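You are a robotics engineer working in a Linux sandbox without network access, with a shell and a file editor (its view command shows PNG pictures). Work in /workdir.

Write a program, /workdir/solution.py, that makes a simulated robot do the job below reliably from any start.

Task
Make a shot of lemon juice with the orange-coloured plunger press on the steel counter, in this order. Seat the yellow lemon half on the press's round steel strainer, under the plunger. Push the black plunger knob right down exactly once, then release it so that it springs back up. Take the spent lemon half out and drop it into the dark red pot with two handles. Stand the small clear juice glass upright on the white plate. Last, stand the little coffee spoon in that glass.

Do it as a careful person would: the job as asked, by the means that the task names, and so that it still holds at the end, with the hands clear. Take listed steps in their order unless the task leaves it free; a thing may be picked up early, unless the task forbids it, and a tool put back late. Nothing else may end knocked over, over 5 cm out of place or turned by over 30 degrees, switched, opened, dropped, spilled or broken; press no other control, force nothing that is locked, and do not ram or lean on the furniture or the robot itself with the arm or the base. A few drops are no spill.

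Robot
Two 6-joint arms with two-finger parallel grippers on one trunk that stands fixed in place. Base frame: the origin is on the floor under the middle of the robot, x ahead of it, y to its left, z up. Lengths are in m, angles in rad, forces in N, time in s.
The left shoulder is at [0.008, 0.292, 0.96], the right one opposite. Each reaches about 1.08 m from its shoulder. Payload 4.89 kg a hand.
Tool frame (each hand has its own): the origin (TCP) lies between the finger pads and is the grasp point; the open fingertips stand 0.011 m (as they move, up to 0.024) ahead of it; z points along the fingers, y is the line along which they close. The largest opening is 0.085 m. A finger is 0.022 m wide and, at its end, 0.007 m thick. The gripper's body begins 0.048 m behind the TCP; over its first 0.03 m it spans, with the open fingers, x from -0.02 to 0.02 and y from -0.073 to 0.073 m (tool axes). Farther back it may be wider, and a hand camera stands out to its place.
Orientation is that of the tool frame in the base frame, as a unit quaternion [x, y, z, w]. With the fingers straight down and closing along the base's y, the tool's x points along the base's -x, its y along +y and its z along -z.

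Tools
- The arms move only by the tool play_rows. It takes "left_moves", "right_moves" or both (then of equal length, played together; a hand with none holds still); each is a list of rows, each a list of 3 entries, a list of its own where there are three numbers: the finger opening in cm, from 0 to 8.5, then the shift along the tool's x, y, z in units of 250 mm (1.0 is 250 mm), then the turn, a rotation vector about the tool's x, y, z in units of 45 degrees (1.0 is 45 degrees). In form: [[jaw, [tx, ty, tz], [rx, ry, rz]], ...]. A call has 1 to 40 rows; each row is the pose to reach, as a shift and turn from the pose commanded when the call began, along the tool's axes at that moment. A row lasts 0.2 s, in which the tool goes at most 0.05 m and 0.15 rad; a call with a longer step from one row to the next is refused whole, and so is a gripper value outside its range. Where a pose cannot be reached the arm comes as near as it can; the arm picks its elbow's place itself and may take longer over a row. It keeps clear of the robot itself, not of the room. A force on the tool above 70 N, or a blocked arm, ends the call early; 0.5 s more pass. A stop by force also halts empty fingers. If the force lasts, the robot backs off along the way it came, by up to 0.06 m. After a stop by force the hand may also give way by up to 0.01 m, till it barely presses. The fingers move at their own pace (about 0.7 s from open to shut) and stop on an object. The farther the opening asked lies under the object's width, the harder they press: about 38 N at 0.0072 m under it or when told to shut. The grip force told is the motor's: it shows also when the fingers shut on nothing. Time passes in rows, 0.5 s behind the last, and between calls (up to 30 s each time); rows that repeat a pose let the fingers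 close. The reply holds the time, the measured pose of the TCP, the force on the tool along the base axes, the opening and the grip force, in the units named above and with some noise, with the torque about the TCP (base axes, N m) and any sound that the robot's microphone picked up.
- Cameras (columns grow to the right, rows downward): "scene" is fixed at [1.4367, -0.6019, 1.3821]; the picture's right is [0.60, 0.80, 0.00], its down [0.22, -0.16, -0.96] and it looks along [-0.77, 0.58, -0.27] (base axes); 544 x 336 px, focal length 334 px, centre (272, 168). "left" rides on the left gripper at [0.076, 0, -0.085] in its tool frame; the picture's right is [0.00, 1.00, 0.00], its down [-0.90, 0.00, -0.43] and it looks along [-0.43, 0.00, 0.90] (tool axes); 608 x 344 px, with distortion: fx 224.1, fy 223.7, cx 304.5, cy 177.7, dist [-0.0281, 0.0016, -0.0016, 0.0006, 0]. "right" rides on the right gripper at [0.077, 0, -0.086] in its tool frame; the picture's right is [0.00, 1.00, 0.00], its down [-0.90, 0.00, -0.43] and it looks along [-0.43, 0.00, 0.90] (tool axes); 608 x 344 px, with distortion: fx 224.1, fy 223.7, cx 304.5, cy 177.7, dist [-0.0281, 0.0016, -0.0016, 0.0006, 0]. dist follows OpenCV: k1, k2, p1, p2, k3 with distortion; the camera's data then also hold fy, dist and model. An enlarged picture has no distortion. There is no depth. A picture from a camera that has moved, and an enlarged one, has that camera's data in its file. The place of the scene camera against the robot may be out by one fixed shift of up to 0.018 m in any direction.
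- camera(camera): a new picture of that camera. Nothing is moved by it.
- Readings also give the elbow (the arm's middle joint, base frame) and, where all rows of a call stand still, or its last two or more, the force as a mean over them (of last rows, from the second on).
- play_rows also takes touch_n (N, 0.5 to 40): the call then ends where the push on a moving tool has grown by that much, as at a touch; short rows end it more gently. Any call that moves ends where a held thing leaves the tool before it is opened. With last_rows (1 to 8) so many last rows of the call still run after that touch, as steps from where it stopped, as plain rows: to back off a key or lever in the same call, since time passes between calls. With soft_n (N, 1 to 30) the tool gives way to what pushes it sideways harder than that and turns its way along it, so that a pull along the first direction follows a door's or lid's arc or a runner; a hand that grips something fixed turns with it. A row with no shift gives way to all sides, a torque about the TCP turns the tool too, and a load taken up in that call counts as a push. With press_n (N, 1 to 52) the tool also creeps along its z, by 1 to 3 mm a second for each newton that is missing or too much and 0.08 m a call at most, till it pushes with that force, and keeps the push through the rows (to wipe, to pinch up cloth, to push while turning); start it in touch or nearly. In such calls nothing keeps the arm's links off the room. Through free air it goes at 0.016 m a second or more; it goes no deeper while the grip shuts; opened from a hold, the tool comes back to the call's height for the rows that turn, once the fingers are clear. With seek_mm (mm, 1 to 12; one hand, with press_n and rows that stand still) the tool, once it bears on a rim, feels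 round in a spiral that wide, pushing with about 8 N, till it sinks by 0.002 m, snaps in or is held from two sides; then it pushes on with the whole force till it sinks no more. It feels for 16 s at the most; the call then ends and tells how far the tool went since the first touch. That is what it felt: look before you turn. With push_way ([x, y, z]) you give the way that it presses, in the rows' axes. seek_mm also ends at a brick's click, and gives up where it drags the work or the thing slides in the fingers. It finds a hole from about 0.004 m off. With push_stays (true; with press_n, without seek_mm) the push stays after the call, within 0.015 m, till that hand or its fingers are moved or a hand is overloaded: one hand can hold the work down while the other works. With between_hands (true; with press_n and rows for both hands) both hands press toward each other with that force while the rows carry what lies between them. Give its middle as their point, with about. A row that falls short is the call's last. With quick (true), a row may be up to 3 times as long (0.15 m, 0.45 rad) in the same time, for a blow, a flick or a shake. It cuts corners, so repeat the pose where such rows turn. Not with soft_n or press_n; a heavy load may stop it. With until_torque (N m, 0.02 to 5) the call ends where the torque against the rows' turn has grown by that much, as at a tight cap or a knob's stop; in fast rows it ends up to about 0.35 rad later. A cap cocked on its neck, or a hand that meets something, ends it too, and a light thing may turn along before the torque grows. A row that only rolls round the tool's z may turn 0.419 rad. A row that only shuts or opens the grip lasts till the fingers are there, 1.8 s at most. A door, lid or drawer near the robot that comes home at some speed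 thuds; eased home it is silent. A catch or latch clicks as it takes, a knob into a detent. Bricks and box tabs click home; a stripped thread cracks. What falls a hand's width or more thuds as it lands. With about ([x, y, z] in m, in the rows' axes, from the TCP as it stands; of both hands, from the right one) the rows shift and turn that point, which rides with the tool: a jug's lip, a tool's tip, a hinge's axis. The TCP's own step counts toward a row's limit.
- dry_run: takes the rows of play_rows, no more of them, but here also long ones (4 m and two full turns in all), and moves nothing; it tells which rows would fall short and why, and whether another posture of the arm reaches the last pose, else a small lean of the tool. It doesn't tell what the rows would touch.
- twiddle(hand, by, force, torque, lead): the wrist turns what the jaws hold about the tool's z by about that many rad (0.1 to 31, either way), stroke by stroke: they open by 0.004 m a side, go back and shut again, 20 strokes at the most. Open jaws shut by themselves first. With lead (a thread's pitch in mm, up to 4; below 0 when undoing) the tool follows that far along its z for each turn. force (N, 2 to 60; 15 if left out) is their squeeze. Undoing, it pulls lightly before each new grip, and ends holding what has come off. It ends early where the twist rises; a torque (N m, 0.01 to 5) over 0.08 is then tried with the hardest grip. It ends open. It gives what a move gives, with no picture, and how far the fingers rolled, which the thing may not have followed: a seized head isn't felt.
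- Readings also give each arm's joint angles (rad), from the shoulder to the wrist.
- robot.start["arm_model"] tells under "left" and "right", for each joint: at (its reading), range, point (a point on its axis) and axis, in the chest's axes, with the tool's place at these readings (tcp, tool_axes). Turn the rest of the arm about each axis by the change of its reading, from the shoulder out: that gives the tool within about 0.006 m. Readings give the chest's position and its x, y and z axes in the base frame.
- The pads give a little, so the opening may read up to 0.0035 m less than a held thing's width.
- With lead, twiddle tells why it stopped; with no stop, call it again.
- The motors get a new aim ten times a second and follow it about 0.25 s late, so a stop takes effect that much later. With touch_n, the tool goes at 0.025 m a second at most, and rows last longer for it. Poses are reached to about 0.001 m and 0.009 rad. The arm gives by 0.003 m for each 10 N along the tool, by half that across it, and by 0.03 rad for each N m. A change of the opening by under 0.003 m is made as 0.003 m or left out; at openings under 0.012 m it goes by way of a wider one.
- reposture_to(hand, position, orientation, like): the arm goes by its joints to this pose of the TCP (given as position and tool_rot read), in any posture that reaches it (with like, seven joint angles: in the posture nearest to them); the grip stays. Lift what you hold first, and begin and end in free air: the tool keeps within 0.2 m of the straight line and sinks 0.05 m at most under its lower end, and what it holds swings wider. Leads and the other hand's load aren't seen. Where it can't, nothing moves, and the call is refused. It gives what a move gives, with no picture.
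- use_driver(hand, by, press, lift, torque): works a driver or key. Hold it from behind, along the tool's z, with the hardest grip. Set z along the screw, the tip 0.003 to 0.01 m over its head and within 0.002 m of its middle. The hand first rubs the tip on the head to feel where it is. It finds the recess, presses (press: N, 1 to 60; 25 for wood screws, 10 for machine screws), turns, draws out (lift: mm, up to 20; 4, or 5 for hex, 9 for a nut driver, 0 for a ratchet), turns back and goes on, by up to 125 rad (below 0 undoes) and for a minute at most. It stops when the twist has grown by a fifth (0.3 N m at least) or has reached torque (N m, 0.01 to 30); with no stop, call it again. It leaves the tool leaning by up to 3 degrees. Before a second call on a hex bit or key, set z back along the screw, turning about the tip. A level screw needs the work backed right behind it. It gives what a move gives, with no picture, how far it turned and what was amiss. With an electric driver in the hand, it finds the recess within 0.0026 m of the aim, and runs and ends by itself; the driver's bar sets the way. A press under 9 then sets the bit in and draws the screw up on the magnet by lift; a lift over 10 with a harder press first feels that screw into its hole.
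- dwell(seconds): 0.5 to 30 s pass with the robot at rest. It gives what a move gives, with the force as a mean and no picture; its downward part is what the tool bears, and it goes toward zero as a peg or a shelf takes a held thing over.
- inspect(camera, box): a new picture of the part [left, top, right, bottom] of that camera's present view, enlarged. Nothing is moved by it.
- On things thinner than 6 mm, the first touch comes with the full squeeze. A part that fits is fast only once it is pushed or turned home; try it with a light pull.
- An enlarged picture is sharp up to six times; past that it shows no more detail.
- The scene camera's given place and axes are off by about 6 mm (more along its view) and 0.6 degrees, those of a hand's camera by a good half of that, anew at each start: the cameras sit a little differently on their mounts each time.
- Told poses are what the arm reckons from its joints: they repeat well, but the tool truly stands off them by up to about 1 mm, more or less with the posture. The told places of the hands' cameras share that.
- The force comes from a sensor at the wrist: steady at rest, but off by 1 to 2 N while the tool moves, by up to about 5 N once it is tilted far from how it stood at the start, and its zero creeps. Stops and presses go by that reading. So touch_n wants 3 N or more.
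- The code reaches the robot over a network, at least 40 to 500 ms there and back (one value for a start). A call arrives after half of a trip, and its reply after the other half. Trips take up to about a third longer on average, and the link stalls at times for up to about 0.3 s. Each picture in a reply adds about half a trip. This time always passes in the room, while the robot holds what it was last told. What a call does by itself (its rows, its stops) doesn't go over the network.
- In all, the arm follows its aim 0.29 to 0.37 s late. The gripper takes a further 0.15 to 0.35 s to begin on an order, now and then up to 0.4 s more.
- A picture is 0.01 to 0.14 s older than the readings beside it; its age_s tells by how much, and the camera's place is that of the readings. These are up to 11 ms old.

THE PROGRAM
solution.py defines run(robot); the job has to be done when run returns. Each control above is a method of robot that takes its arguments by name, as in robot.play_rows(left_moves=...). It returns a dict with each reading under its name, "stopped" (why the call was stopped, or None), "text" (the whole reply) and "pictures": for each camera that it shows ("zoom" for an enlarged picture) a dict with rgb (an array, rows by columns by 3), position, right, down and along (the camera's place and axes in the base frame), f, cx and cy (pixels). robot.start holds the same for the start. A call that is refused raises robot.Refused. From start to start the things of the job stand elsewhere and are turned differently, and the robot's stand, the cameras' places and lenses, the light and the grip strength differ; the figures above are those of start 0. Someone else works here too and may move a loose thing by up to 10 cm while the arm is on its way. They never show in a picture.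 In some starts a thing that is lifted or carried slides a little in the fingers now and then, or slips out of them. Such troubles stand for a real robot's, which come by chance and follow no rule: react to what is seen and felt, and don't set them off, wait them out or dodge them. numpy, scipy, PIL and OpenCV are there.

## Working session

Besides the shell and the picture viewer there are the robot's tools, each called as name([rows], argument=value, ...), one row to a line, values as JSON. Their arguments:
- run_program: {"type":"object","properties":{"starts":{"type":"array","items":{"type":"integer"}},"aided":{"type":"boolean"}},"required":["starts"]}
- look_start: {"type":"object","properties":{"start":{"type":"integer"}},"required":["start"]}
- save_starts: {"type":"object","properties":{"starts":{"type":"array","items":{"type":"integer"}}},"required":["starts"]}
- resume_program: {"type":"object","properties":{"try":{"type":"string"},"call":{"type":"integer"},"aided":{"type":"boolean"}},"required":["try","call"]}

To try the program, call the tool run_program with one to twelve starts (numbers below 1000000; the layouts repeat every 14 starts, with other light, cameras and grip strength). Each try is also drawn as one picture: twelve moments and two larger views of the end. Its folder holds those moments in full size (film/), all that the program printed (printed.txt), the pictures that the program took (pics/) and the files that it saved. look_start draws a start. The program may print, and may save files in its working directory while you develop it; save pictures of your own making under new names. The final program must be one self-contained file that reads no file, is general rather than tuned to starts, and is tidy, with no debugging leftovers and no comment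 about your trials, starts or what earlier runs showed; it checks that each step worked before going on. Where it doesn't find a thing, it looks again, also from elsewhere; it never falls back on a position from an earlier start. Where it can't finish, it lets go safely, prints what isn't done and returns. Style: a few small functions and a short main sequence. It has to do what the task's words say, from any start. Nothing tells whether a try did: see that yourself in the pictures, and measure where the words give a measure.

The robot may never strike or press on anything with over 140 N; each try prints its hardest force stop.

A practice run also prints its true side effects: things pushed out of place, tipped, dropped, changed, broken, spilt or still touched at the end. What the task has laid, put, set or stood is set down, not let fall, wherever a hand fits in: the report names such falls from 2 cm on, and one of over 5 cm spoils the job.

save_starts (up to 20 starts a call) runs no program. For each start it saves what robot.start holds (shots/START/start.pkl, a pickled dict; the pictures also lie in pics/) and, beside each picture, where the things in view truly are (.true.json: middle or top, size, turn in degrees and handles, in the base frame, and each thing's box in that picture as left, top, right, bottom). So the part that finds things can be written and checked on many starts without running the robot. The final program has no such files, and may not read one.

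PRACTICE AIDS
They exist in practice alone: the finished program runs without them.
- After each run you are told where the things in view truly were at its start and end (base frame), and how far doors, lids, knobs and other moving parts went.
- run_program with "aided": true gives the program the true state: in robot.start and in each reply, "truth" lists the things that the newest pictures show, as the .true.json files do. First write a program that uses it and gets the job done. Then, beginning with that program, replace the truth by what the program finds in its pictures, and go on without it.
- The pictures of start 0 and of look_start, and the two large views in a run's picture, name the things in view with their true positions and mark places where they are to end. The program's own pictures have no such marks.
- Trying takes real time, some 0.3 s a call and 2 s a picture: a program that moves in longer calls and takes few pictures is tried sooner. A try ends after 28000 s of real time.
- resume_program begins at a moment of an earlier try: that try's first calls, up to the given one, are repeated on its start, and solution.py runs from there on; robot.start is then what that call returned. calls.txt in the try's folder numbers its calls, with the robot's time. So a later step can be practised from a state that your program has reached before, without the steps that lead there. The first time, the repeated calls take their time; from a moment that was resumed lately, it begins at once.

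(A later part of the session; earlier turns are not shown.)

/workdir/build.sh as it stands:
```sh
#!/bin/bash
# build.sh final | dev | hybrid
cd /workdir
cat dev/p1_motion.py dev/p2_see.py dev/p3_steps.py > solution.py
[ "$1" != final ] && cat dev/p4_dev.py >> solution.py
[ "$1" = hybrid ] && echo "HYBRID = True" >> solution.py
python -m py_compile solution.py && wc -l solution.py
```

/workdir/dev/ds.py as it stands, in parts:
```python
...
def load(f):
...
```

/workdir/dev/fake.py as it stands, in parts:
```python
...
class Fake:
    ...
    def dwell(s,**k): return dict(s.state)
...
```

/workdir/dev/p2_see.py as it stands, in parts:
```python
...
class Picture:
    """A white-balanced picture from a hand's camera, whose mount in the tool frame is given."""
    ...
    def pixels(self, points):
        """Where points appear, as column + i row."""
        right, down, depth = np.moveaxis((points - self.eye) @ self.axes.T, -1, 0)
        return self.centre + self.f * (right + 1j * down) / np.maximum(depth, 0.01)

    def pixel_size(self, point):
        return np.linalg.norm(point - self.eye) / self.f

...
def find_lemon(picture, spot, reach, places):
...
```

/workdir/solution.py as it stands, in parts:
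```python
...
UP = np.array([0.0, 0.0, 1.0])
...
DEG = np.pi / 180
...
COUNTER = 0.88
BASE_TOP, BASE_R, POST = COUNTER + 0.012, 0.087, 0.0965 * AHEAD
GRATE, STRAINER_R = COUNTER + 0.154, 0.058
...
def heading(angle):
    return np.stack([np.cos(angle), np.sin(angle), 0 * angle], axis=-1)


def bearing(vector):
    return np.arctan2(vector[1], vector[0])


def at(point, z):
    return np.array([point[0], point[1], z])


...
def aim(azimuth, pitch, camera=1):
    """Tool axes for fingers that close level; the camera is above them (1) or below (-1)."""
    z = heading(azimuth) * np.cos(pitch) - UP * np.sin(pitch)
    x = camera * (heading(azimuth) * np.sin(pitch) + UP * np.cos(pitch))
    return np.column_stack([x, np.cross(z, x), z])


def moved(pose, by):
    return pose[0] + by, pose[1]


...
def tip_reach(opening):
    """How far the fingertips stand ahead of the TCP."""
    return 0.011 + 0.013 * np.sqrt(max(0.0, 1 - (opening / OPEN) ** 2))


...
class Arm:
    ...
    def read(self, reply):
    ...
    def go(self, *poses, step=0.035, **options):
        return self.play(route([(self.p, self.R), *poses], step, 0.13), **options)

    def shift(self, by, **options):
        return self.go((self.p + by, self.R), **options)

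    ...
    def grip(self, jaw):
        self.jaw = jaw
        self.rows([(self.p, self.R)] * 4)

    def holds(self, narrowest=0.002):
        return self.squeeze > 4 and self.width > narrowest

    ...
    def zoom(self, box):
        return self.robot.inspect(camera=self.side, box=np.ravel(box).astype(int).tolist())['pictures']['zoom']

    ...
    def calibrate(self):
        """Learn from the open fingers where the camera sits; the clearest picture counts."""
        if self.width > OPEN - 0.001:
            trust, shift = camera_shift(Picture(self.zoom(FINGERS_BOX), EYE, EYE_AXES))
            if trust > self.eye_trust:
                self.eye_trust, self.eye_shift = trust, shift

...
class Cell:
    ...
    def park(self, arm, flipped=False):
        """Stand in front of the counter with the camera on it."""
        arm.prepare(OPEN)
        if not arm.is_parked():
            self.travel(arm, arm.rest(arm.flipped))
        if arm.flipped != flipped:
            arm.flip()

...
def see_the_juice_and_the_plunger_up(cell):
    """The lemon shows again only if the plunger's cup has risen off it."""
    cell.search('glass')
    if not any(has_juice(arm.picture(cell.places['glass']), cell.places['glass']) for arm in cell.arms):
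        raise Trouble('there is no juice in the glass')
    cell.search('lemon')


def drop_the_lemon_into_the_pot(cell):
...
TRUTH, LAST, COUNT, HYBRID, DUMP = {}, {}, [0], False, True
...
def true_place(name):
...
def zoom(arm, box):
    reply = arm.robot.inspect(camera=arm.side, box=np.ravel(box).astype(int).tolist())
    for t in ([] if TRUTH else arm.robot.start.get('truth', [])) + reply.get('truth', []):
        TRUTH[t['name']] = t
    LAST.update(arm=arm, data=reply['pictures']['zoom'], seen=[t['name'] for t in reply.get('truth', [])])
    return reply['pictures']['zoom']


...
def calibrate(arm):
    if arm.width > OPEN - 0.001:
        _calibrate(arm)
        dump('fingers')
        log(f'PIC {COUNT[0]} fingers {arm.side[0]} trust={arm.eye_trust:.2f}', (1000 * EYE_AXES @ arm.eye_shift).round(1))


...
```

View /tmp/a.png

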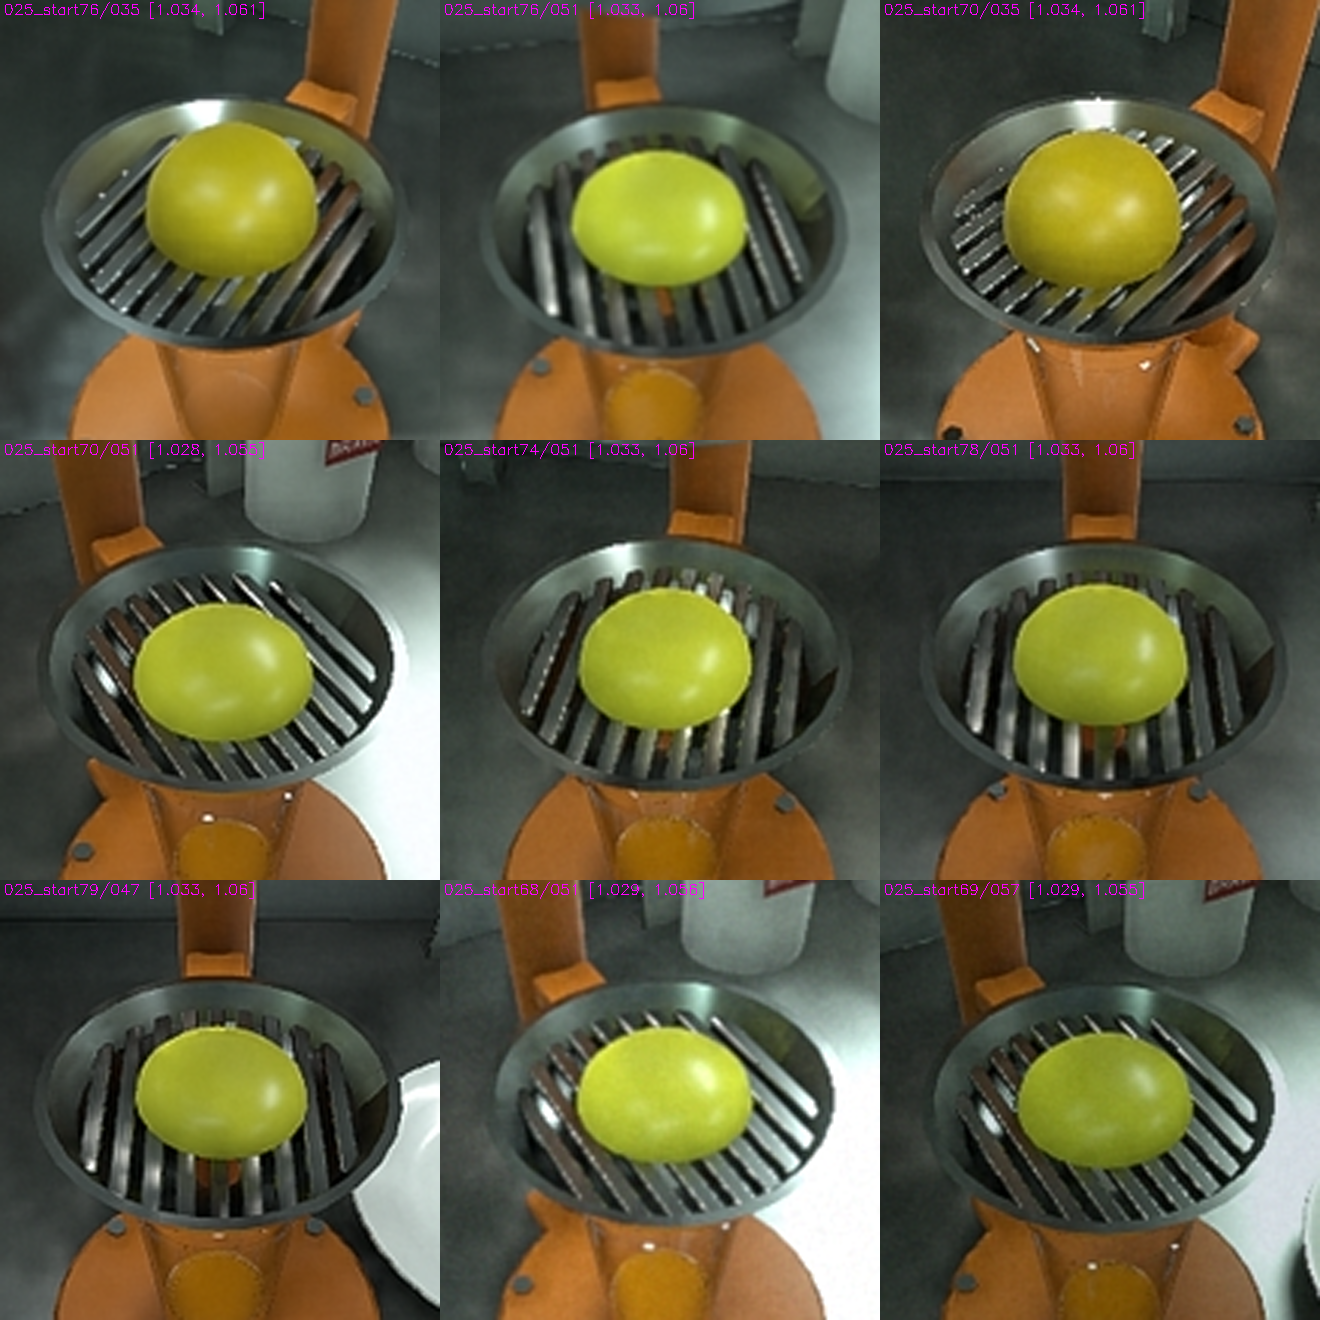

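```bash
cd /workdir && cat > dev/exp_lemon.py <<'EOF'


def run(robot):
    cell = Cell(robot); arm = cell.arms[1]
    if arm.p[0] < 0.6: arm = cell.arms[0]
    az0 = bearing(arm.R[:, 2])
    def truth():
        arm.zoom([200, 50, 400, 200]); return true_place('lemon'), true_place('press')
    def tip():
        return round(float((arm.p + arm.R @ [-0.011, 0, tip_reach(arm.width)])[2] - GRATE) * 1000, 1)
    for daz, pitch, roll, fore, up, jaw in CONFIGS:
        az = az0 + daz * DEG; ahead = heading(az); R = aim(az, pitch * DEG) @ Rot.from_rotvec([0, 0, roll * DEG]).as_matrix()
        def pose(place):
            return at(place, GRATE) + fore / 1000 * ahead + up / 1000 * UP - R @ [-0.011, 0, tip_reach(0.05)] + abs(0.03 * R[2, 1]) * UP, R
        lemon, press = truth(); yaw = TRUTH['lemon half']['yaw']
        pinch = pose(lemon)
        arm.jaw = 0.066
        arm.go(moved(pinch, 0.016 * UP - 0.04 * ahead), step=0.02)
        arm.go(moved(pinch, 0.012 * UP), step=0.01)
        f0 = arm.force
        arm.go(pinch, step=0.003, touch_n=3)
        seq = [tip()]
        arm.grip(jaw / 1000); seq.append((round(arm.width * 1000, 1), arm.squeeze, tip(), (arm.force - f0).round(1).tolist()))
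        res = 'held'
        try:
            arm.shift((pose(press)[0] - pinch[0]), step=0.002)
            seq.append((round(arm.width * 1000, 1), tip()))
            arm.shift(0.016 * UP, step=0.006)
            w1 = arm.width
            arm.read(robot.dwell(seconds=5))
            res = f'HELD {w1*1000:.1f} {arm.width*1000:.1f} g={arm.squeeze}' if arm.holds(0.025) else 'lost late'
        except Trouble as e:
            res = 'lost'
        print(daz, pitch, roll, fore, up, jaw, 'off', ((lemon - press)[:2] * 1000).round(1), 'yaw', yaw, round(yaw - az / DEG), seq, res)
        if arm.holds(0.025):
            arm.go(pose(press), step=0.002, touch_n=3)
        arm.grip(0.07)
        arm.shift(0.014 * UP, step=0.01); arm.shift(-0.06 * ahead, step=0.02)
EOF
./build.sh dev; cat dev/exp_lemon.py >> solution.py; cat >> solution.py <<'EOF'
CONFIGS = [(d, 31, 0, 0, 0.5, 20) for d in (0, 6, 12, 18, 24, -6, -12, -18, -24)] + [(0, 31, 0, -2, 0.5, 20), (0, 15, 0, 0, 0.5, 20), (0, 31, 8, 0, 0.5, 20), (0, 31, 16, 0, 0.5, 20)]
EOF
```

```text
1108 solution.py
```

resume_program(try="025_start76", call=150, aided=true)

```text
start 76: the program crashed; ended at 396 s after 62 calls; force stops 0; side effects: none; picture: runs/029_start76/film.png
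truly, at the start (base frame, m): lemon half middle [0.881, -0.372, 0.902], turned 22.0 degrees; citrus press strainer top [0.93, -0.11, 1.034], turned 90.0 degrees; citrus press plunger middle [0.93, -0.11, 1.193], slid to -0.0 (shut 0.0, open 0.086); enamel pot middle [0.894, 0.209, 0.94], turned 175.0 degrees; small glass middle [0.946, -0.076, 0.942], turned 37.0 degrees; serving platter middle [0.844, -0.388, 0.894], turned 22.0 degrees; coffee spoon middle [0.833, -0.577, 0.885], turned -180.0 degrees
truly, at the end (base frame, m): lemon half middle [0.932, -0.11, 1.047], turned 46.0 degrees; citrus press strainer top [0.93, -0.11, 1.034], turned 90.0 degrees; citrus press plunger middle [0.93, -0.11, 1.193], slid to -0.0 (shut 0.0, open 0.086); enamel pot middle [0.894, 0.209, 0.94], turned 175.0 degrees; small glass middle [0.934, -0.108, 0.942], turned 37.0 degrees; serving platter middle [0.844, -0.388, 0.894], turned 22.0 degrees; coffee spoon middle [0.833, -0.577, 0.885], turned -180.0 degrees; napkin drawer middle [0.856, -0.041, 0.695], slid to 0.0 (shut 0.0, open 0.4); brava sauce pump head middle [1.21, -0.35, 1.113], slid to -0.0 (shut 0.0, open 0.03)
truly, parts that move: citrus press plunger slides from 0 (shut) to 86 (open) mm: -0 at the start, -0 to -0 on the way, -0 at the end; napkin drawer slides from 0 (shut) to 400 (open) mm: 0 at the start, 0 to 0 on the way, 0 at the end; brava sauce pump head slides from 0 (shut) to 30 (open) mm: -0 at the start, -0 to -0 on the way, -0 at the end
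0 31 0 0 0.5 20 off [4. 1.] yaw 43.0 53 [1.8, (48.0, 25.0, 2.0, [-0.7, 0.0, 2.4]), (46.5, 3.1)] lost
6 31 0 0 0.5 20 off [5. 0.] yaw 43.0 47 [2.8, (47.7, 25.9, 2.1, [-0.2, 0.0, 2.7]), (47.7, 2.5)] lost
12 31 0 0 0.5 20 off [2. 0.] yaw 43.0 41 [1.3, (48.3, 26.0, 1.4, [-1.2, -0.1, 2.8]), (48.3, 1.9)] lost
18 31 0 0 0.5 20 off [2. 0.] yaw 45.0 37 [2.4, (48.3, 25.9, 1.7, [-1.0, -0.2, 2.8]), (47.7, 2.3)] lost
24 31 0 0 0.5 20 off [6. 1.] yaw 44.0 30 [1.3, (47.1, 25.4, 2.6, [-0.8, 0.3, 3.2]), (46.5, 3.3)] lost
-6 31 0 0 0.5 20 off [5. 1.] yaw 46.0 62 [1.1, (49.2, 25.7, 1.3, [0.3, 0.4, 2.7]), (48.3, 1.6)] lost
Traceback (most recent call last):
  File "solution.py", line 1126, in run
    arm.go(moved(pinch, 0.016 * UP - 0.04 * ahead), step=0.02)
    ~~~~~~^^^^^^^^^^^^^^^^^^^^^^^^^^^^^^^^^^^^^^^^^^^^^^^^^^^^
  File "solution.py", line 174, in go
    return self.play(route([(self.p, self.R), *poses], step, 0.13), **options)
           ~~~~~~~~~^^^^^^^^^^^^^^^^^^^^^^^^^^^^^^^^^^^^^^^^^^^^^^^^^^^^^^^^^^
  File "solution.py", line 170, in play
    raise Trouble('a pose is out of reach')
<run_path>.Trouble: a pose is out of reach
```

```bash
cd /workdir && for s in 025_start76 025_start66 024_start57 025_start70; do echo $s; grep "== push" -A40 runs/$s/log.txt | grep -E "^  t=" | awk '/touch_n.: 3/{f=1} f' | head -14 | sed -E 's/err=\[[^]]*\]//; s/w=.*//' ; done; grep -n "slides from 0 (shut) to 86" -r runs/025_start*/printed.txt | head -3; sed -n 115,142p runs/025_start76/calls.txt | tr '\n' ';'
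```

```text
025_start76
  t=231.1 r p=[ 0.9152 -0.1135  1.3055]  F=[ 1.5 -0.9  0. ] 
  t=233.7 r p=[ 0.9148 -0.1137  1.253 ]  F=[ 2.4 -1.3  7.8] 
  t=235.6 r p=[ 0.9145 -0.1136  1.2468]  F=[ 2.7 -0.4 10.3] 
  t=237.5 r p=[ 0.9142 -0.1136  1.2449]  F=[ 4.2 -1.2 20.9] 
  t=239.4 r p=[ 0.914  -0.1137  1.2432]  F=[ 6.4  0.9 29.7] 
  t=241.4 r p=[ 0.9139 -0.1136  1.2407]  F=[ 3.4 -1.9 37. ] 
  t=243.3 r p=[ 0.9136 -0.1137  1.2375]  F=[ 6.5 -1.6 46.3] 
  t=245.3 r p=[ 0.9134 -0.1137  1.2344]  F=[ 7.7 -0.6 54.4] 
  t=246.8 r p=[ 0.9134 -0.1138  1.2327]  F=[ 1.1 -2.  59. ] 
  t=248.3 r p=[ 0.9132 -0.1138  1.2318]  F=[ 4.3  0.  62.8] 
  t=252.9 r p=[ 0.924  -0.1119  1.2606]  F=[-3.7 -1.8  5.8] 
  t=256.4 r p=[ 0.8207 -0.1304  1.3315]  F=[ 1.1 -1.3 -2.6] 
  t=261.9 r p=[ 0.6068 -0.3913  1.3321]  F=[ 1.   0.  -2.1] 
  t=264.8 r p=[ 0.4701 -0.4005  1.2998]  F=[ 0.5  0.2 -1.9] 
025_start66
  t=159.9 r p=[ 0.9105 -0.0167  1.3049]  F=[1.  2.6 3.1] 
  t=162.3 r p=[ 0.9102 -0.0167  1.252 ]  F=[ 0.2  2.4 11.4] 
  t=164.0 r p=[ 0.9098 -0.0166  1.2458]  F=[ 1.7  2.7 14.4] 
  t=165.8 r p=[ 0.9097 -0.0169  1.2443]  F=[ 5.9  4.6 25.3] 
  t=167.5 r p=[ 0.9095 -0.017   1.2434]  F=[ 4.5  3.7 35.8] 
  t=169.2 r p=[ 0.9094 -0.0171  1.2406]  F=[ 3.5  3.5 44.1] 
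  t=171.0 r p=[ 0.9091 -0.0169  1.238 ]  F=[ 2.7  4.1 53.2] 
  t=172.3 r p=[ 0.909  -0.0171  1.2363]  F=[ 5.2  4.8 58.5] 
  t=173.4 r p=[ 0.9092 -0.0171  1.2356]  F=[ 4.6  3.  62.2] 
  t=174.6 r p=[ 0.9092 -0.0171  1.2354]  F=[ 0.8  2.5 62.5] 
  t=178.9 r p=[ 0.9204 -0.0138  1.2621]  F=[-3.9  0.6  9.1] 
  t=182.2 r p=[ 0.8209 -0.0501  1.3318]  F=[0.3 1.9 0.9] 
  t=187.5 r p=[ 0.6421 -0.3612  1.3437]  F=[0.8 1.8 0.2] 
  t=190.8 r p=[ 0.4701 -0.4007  1.3005]  F=[0.8 1.3 0.2] 
024_start57
  t=153.8 l p=[0.7643 0.0454 1.3087]  F=[-1.4 -2.   2.7] 
  t=156.1 l p=[0.7638 0.0456 1.2562]  F=[-1.6 -3.5 11. ] 
  t=157.7 l p=[0.7635 0.0455 1.2488]  F=[-2.1 -1.2 12.9] 
  t=159.4 l p=[0.7636 0.0454 1.2467]  F=[ 1.6 -2.5 23.8] 
  t=161.1 l p=[0.763  0.0457 1.245 ]  F=[ 5.7 -3.5 36.7] 
  t=162.8 l p=[0.763  0.0457 1.2423]  F=[ 2.5 -3.3 45.4] 
  t=164.4 l p=[0.7627 0.0459 1.2395]  F=[ 1.5 -2.5 53.6] 
  t=165.7 l p=[0.7627 0.046  1.2377]  F=[ 1.8 -4.3 59.9] 
  t=166.8 l p=[0.7626 0.0459 1.2369]  F=[ 1.4 -2.3 62.5] 
  t=170.9 l p=[0.7721 0.0425 1.2664]  F=[-6.1 -0.7  8.5] 
  t=174.0 l p=[0.6745 0.0783 1.3337]  F=[-1.9 -1.8  0.2] 
  t=179.3 l p=[0.5412 0.3787 1.3088]  F=[-1.3 -1.   0.8] 
  t=181.2 l p=[0.4709 0.4    1.2998]  F=[-0.9 -1.5  1. ] 
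  t=182.0 l p=[0.4698 0.4001 1.3003]  F=[-0.5 -1.2  0.8] 
025_start70
  t=230.7 l p=[0.8577 0.0495 1.3061]  F=[ 1.9 -3.8  4.6] 
  t=233.2 l p=[0.8575 0.0496 1.2534]  F=[ 1.7 -4.7 13. ] 
  t=235.2 l p=[0.8572 0.0497 1.2462]  F=[ 3.2 -5.4 15.5] 
  t=237.1 l p=[0.8573 0.0498 1.2446]  F=[ 3.3 -4.1 25.1] 
  t=239.2 l p=[0.857  0.0499 1.2425]  F=[ 6.7 -5.4 35. ] 
  t=241.1 l p=[0.8566 0.0498 1.2395]  F=[ 3.9 -3.6 43. ] 
  t=243.1 l p=[0.8565 0.05   1.2363]  F=[ 4.3 -4.5 51.9] 
  t=244.6 l p=[0.8563 0.05   1.234 ]  F=[ 5.9 -5.  57.3] 
  t=245.9 l p=[0.8564 0.0501 1.2327]  F=[ 1.7 -3.5 60.1] 
  t=247.3 l p=[0.8563 0.05   1.2318]  F=[ 2.8 -3.9 63.5] 
  t=251.9 l p=[0.8661 0.0472 1.2639]  F=[-3.7 -2.9 10.6] 
  t=255.2 l p=[0.7687 0.0832 1.3324]  F=[ 1.7 -3.9  2.7] 
  t=260.7 l p=[0.5782 0.3803 1.3223]  F=[ 1.5 -1.9  0.6] 
  t=263.2 l p=[0.4698 0.4001 1.301 ]  F=[ 0.8 -1.2  0.8] 
115 226.5 s inspect;116 231.1 s play_rows;117 233.7 s play_rows;118 235.6 s play_rows;119 237.5 s play_rows;120 239.4 s play_rows;121 241.4 s play_rows;122 243.3 s play_rows;123 245.3 s play_rows;124 246.8 s play_rows;125 248.3 s play_rows;126 250.5 s dwell;127 252.9 s play_rows;128 256.4 s play_rows;129 261.9 s play_rows;130 264.8 s play_rows;131 266.0 s play_rows;132 267.5 s play_rows;133 267.7 s inspect;134 269.6 s play_rows;135 269.9 s inspect;136 271.9 s play_rows;137 272.1 s inspect;138 273.4 s inspect;139 273.8 s inspect;140 276.1 s play_rows;141 276.3 s inspect;142 276.8 s inspect;
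```

```bash
cd /workdir && cat > dev/exp_lemon3.py <<'EOF'


def run(robot):
    cell = Cell(robot); arm = cell.arms[0]; arm.jaw = 0.0; cell.pushed = True
    arm.read(robot.dwell(seconds=1.5)); print('low', arm.p, arm.force)
    arm.shift(0.06 * UP, step=0.01); arm.go((at(arm.p, 1.337), arm.R), (at(arm.p - 0.1 * heading(bearing(arm.R[:, 2])), 1.337), arm.R), step=0.015)
    cell.places.update(press=np.array([0.93, -0.11, BASE_TOP]), pot=np.array([0.894, 0.209, COUNTER]), plate=np.array([0.844, -0.388, COUNTER]),
                       glass=np.array([0.934, -0.108, BASE_TOP]), lemon=np.array([0.932, -0.11, GRATE]))
    cell.park(arm)
    cell.arms[1].calibrate()
    see_the_juice_and_the_plunger_up(cell)
    try:
        drop_the_lemon_into_the_pot(cell)
    except Trouble as t:
        print(t)
    print(''.join(l[:110] + '\n' for l in open('log.txt') if 'juice' in l or 'lemon' in l or 'g=2' in l or 'w=0.074' in l))
EOF
./build.sh dev; cat dev/exp_lemon3.py >> solution.py
```

```text
1108 solution.py
```

resume_program(try="025_start76", call=123, aided=true)

```text
start 76: the program ran to its end; ended at 314 s after 33 calls; force stops 0; side effects: none; picture: runs/030_start76/film.png
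truly, at the start (base frame, m): lemon half middle [0.881, -0.372, 0.902], turned 22.0 degrees; citrus press strainer top [0.93, -0.11, 1.034], turned 90.0 degrees; citrus press plunger middle [0.93, -0.11, 1.193], slid to -0.0 (shut 0.0, open 0.086); enamel pot middle [0.894, 0.209, 0.94], turned 175.0 degrees; small glass middle [0.946, -0.076, 0.942], turned 37.0 degrees; serving platter middle [0.844, -0.388, 0.894], turned 22.0 degrees; coffee spoon middle [0.833, -0.577, 0.885], turned -180.0 degrees
truly, at the end (base frame, m): lemon half middle [0.92, 0.2, 0.898], turned 61.0 degrees; citrus press strainer top [0.93, -0.11, 1.034], turned 90.0 degrees; citrus press plunger middle [0.93, -0.11, 1.193], slid to -0.0 (shut 0.0, open 0.086); enamel pot middle [0.894, 0.209, 0.94], turned 175.0 degrees; small glass middle [0.934, -0.108, 0.942], turned 37.0 degrees; serving platter middle [0.844, -0.388, 0.894], turned 22.0 degrees; coffee spoon middle [0.833, -0.577, 0.885], turned -180.0 degrees; heat lamp switch middle [0.919, 0.2, 1.432], turned to -30.0 degrees (shut -30.0, open 30.0); roll drawer middle [0.856, 0.341, 0.695], slid to 0.0 (shut 0.0, open 0.4); napkin drawer middle [0.856, -0.041, 0.695], slid to 0.0 (shut 0.0, open 0.4)
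truly, parts that move: citrus press plunger slides from 0 (shut) to 86 (open) mm: -0 at the start, -0 to 75.2 on the way, -0 at the end; napkin drawer slides from 0 (shut) to 400 (open) mm: 0 at the start, 0 to 0 on the way, 0 at the end; brava sauce pump head slides from 0 (shut) to 30 (open) mm: -0 at the start, -0 to -0 on the way, -0 at the end; alioli pump head slides from 0 (shut) to 30 (open) mm: -0 at the start, -0 to -0 on the way, -0 at the end; roll drawer slides from 0 (shut) to 400 (open) mm: 0 at the start, 0 to 0 on the way, 0 at the end; heat lamp switch turns from -30 (shut) to 30 (open) degrees: -30 at the start, -30 to -30 on the way, -30 at the end
low [ 0.9133 -0.1138  1.2342] [ 7.4 -0.4 54.7]
PIC 3 juice r True

PIC 4 lemon r rng=0.69 score=1.72 at=[ 0.908 -0.126  1.034] err=[-26.1 -17.4   1. ]  WRONG

PIC 5 lemon r rng=0.69 score=1.73 at=[ 0.908 -0.126  1.034] err=[-25.6 -17.4   1. ]  WRONG

PIC 7 lemon l rng=0.22 score=2.33 at=[ 0.934 -0.11   1.034] err=[-0.1 -1.4  1. ]  

  t=285.9 l p=[ 0.8887 -0.0729  1.0717] err=[-0.5 -0.  -0.3] F=[-2.3 -2.8 -1.8] w=0.0744 g=0.0   

  t=288.6 l p=[ 0.9236 -0.1006  1.0718] err=[ 0.3  0.8 -0.2] F=[-2.2 -2.5 -2.3] w=0.0744 g=0.1 {'touch_n': 6} 
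  t=290.7 l p=[ 0.9264 -0.1045  1.0563] err=[ 0.1 -0.5  0.3] F=[-2.2 -2.4 -2. ] w=0.0744 g=0.1 {'touch_n': 3} 
  t=293.0 l p=[ 0.9265 -0.1045  1.056 ] err=[ 0.1  0.  -0.3] F=[-1.8 -2.4 -1.6] w=0.0492 g=26.4   

  t=294.6 l p=[ 0.9228 -0.1019  1.0729] err=[-0.5 -0.5  0.9] F=[-2.1 -2.5 -3.1] w=0.0492 g=25.6   

  t=296.9 l p=[ 0.8382 -0.03    1.0713] err=[-0.   0.1 -0.7] F=[-1.9 -2.8 -2.6] w=0.0492 g=25.9   

  t=299.9 l p=[0.9123 0.203  1.0679] err=[-0.5  0.8  0.9] F=[-0.6 -1.9 -1.1] w=0.0492 g=25.9   

  t=301.5 l p=[0.9187 0.1997 1.0667] err=[-0.2 -0.9 -0.3] F=[-1.4 -1.3 -0.9] w=0.0492 g=26.0   

  t=306.8 l p=[0.9267 0.1973 0.9614] err=[-0.1 -0.3  0.2] F=[-1.1 -1.6 -0.8] w=0.0492 g=26.5 {'touch_n': 6}  

  t=308.5 l p=[0.9288 0.1968 0.942 ] err=[ 0.5 -0.4  0. ] F=[-1.2 -1.3 -0.3] w=0.0492 g=26.0 {'touch_n': 6}  

  t=310.6 l p=[0.9288 0.1967 0.942 ] err=[ 0.  -0.1  0. ] F=[-1.2 -1.4  0.3] w=0.0741 g=0.0   

  t=312.7 l p=[0.9188 0.2026 1.067 ] err=[-0.1  2.   0. ] F=[-0.8 -0.9 -1.4] w=0.0741 g=0.1   

PIC 9 lemon l rng=0.30 score=2.83 at=[0.917 0.198 0.88 ] err=[-2.5 -2.2 -4. ]
```

resume_program(try="025_start76", call=122, aided=true)

```text
start 76: the program ran to its end; ended at 311 s after 33 calls; force stops 0; side effects: none; picture: runs/031_start76/film.png
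truly, at the start (base frame, m): lemon half middle [0.881, -0.372, 0.902], turned 22.0 degrees; citrus press strainer top [0.93, -0.11, 1.034], turned 90.0 degrees; citrus press plunger middle [0.93, -0.11, 1.193], slid to -0.0 (shut 0.0, open 0.086); enamel pot middle [0.894, 0.209, 0.94], turned 175.0 degrees; small glass middle [0.946, -0.076, 0.942], turned 37.0 degrees; serving platter middle [0.844, -0.388, 0.894], turned 22.0 degrees; coffee spoon middle [0.833, -0.577, 0.885], turned -180.0 degrees
truly, at the end (base frame, m): lemon half middle [0.912, 0.207, 0.898], turned 53.0 degrees; citrus press strainer top [0.93, -0.11, 1.034], turned 90.0 degrees; citrus press plunger middle [0.93, -0.11, 1.193], slid to -0.0 (shut 0.0, open 0.086); enamel pot middle [0.894, 0.209, 0.94], turned 175.0 degrees; small glass middle [0.934, -0.108, 0.942], turned 37.0 degrees; serving platter middle [0.844, -0.388, 0.894], turned 22.0 degrees; coffee spoon middle [0.833, -0.577, 0.885], turned -180.0 degrees; heat lamp switch middle [0.919, 0.2, 1.432], turned to -30.0 degrees (shut -30.0, open 30.0); roll drawer middle [0.856, 0.341, 0.695], slid to 0.0 (shut 0.0, open 0.4)
truly, parts that move: citrus press plunger slides from 0 (shut) to 86 (open) mm: -0 at the start, -0 to 72.5 on the way, -0 at the end; napkin drawer slides from 0 (shut) to 400 (open) mm: 0 at the start, 0 to 0 on the way, 0 at the end; brava sauce pump head slides from 0 (shut) to 30 (open) mm: -0 at the start, -0 to -0 on the way, -0 at the end; alioli pump head slides from 0 (shut) to 30 (open) mm: -0 at the start, -0 to -0 on the way, -0 at the end; roll drawer slides from 0 (shut) to 400 (open) mm: 0 at the start, 0 to 0 on the way, 0 at the end; heat lamp switch turns from -30 (shut) to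 30 (open) degrees: -30 at the start, -30 to -30 on the way, -30 at the end
low [ 0.9135 -0.1138  1.2372] [ 6.7 -1.5 45.9]
PIC 3 juice r True

PIC 4 lemon r rng=0.70 score=2.12 at=[ 0.91  -0.126  1.034] err=[-23.6 -16.9   1. ]  WRONG

PIC 5 lemon r rng=0.70 score=2.16 at=[ 0.91  -0.126  1.034] err=[-23.6 -17.1   1. ]  WRONG

PIC 7 lemon l rng=0.22 score=2.53 at=[ 0.932 -0.108  1.034] err=[-1.6  1.4  1. ]  

  t=282.8 l p=[ 0.8876 -0.0703  1.0715] err=[-0.1 -0.1 -0.5] F=[-2.2 -2.  -2.3] w=0.0744 g=0.1   

  t=285.5 l p=[ 0.9221 -0.0987  1.0718] err=[ 0.4 -0.  -0.2] F=[-2.6 -2.1 -2. ] w=0.0744 g=0.0 {'touch_n': 6} 
  t=287.7 l p=[ 0.9242 -0.1015  1.0558] err=[-0.6 -0.2 -0.2] F=[-2.3 -2.9 -1.6] w=0.0744 g=0.0 {'touch_n': 3} 
  t=290.0 l p=[ 0.9241 -0.1016  1.0558] err=[-0.1 -0.1  0. ] F=[-2.2 -2.7 -2. ] w=0.0492 g=26.0   

  t=291.5 l p=[ 0.9214 -0.0988  1.0719] err=[-0.3 -0.1 -0.1] F=[-1.6 -2.9 -3. ] w=0.0489 g=25.7   

  t=293.8 l p=[ 0.8375 -0.027   1.0721] err=[0.8 0.3 0.1] F=[-1.6 -2.8 -2.4] w=0.0489 g=26.3   

  t=296.8 l p=[0.9124 0.202  1.0674] err=[-0.4 -0.2  0.4] F=[-0.9 -1.7 -1.7] w=0.0489 g=25.8   

  t=298.4 l p=[0.9155 0.2039 1.0664] err=[ 0.2 -0.3 -0.6] F=[-1.2 -1.4 -1. ] w=0.0489 g=25.8   

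  t=303.8 l p=[0.924  0.2013 0.9575] err=[0.4 0.1 0.6] F=[-0.8 -1.6 -0.6] w=0.0489 g=25.4 {'touch_n': 6}  

  t=305.4 l p=[0.925  0.2007 0.9417] err=[ 0.3 -0.1 -0.3] F=[-0.9 -1.3 -0.1] w=0.0489 g=25.5 {'touch_n': 6}  

  t=307.5 l p=[0.9249 0.2008 0.9418] err=[-0.1  0.1  0.1] F=[-0.8 -1.4  0.1] w=0.0747 g=0.1   

  t=309.6 l p=[0.9146 0.2046 1.0668] err=[-0.7  0.4 -0.2] F=[-0.3 -1.7 -1.3] w=0.0747 g=0.1   

PIC 9 lemon l rng=0.30 score=2.74 at=[0.91  0.206 0.88 ] err=[-2.4 -1.3 -4. ]
```

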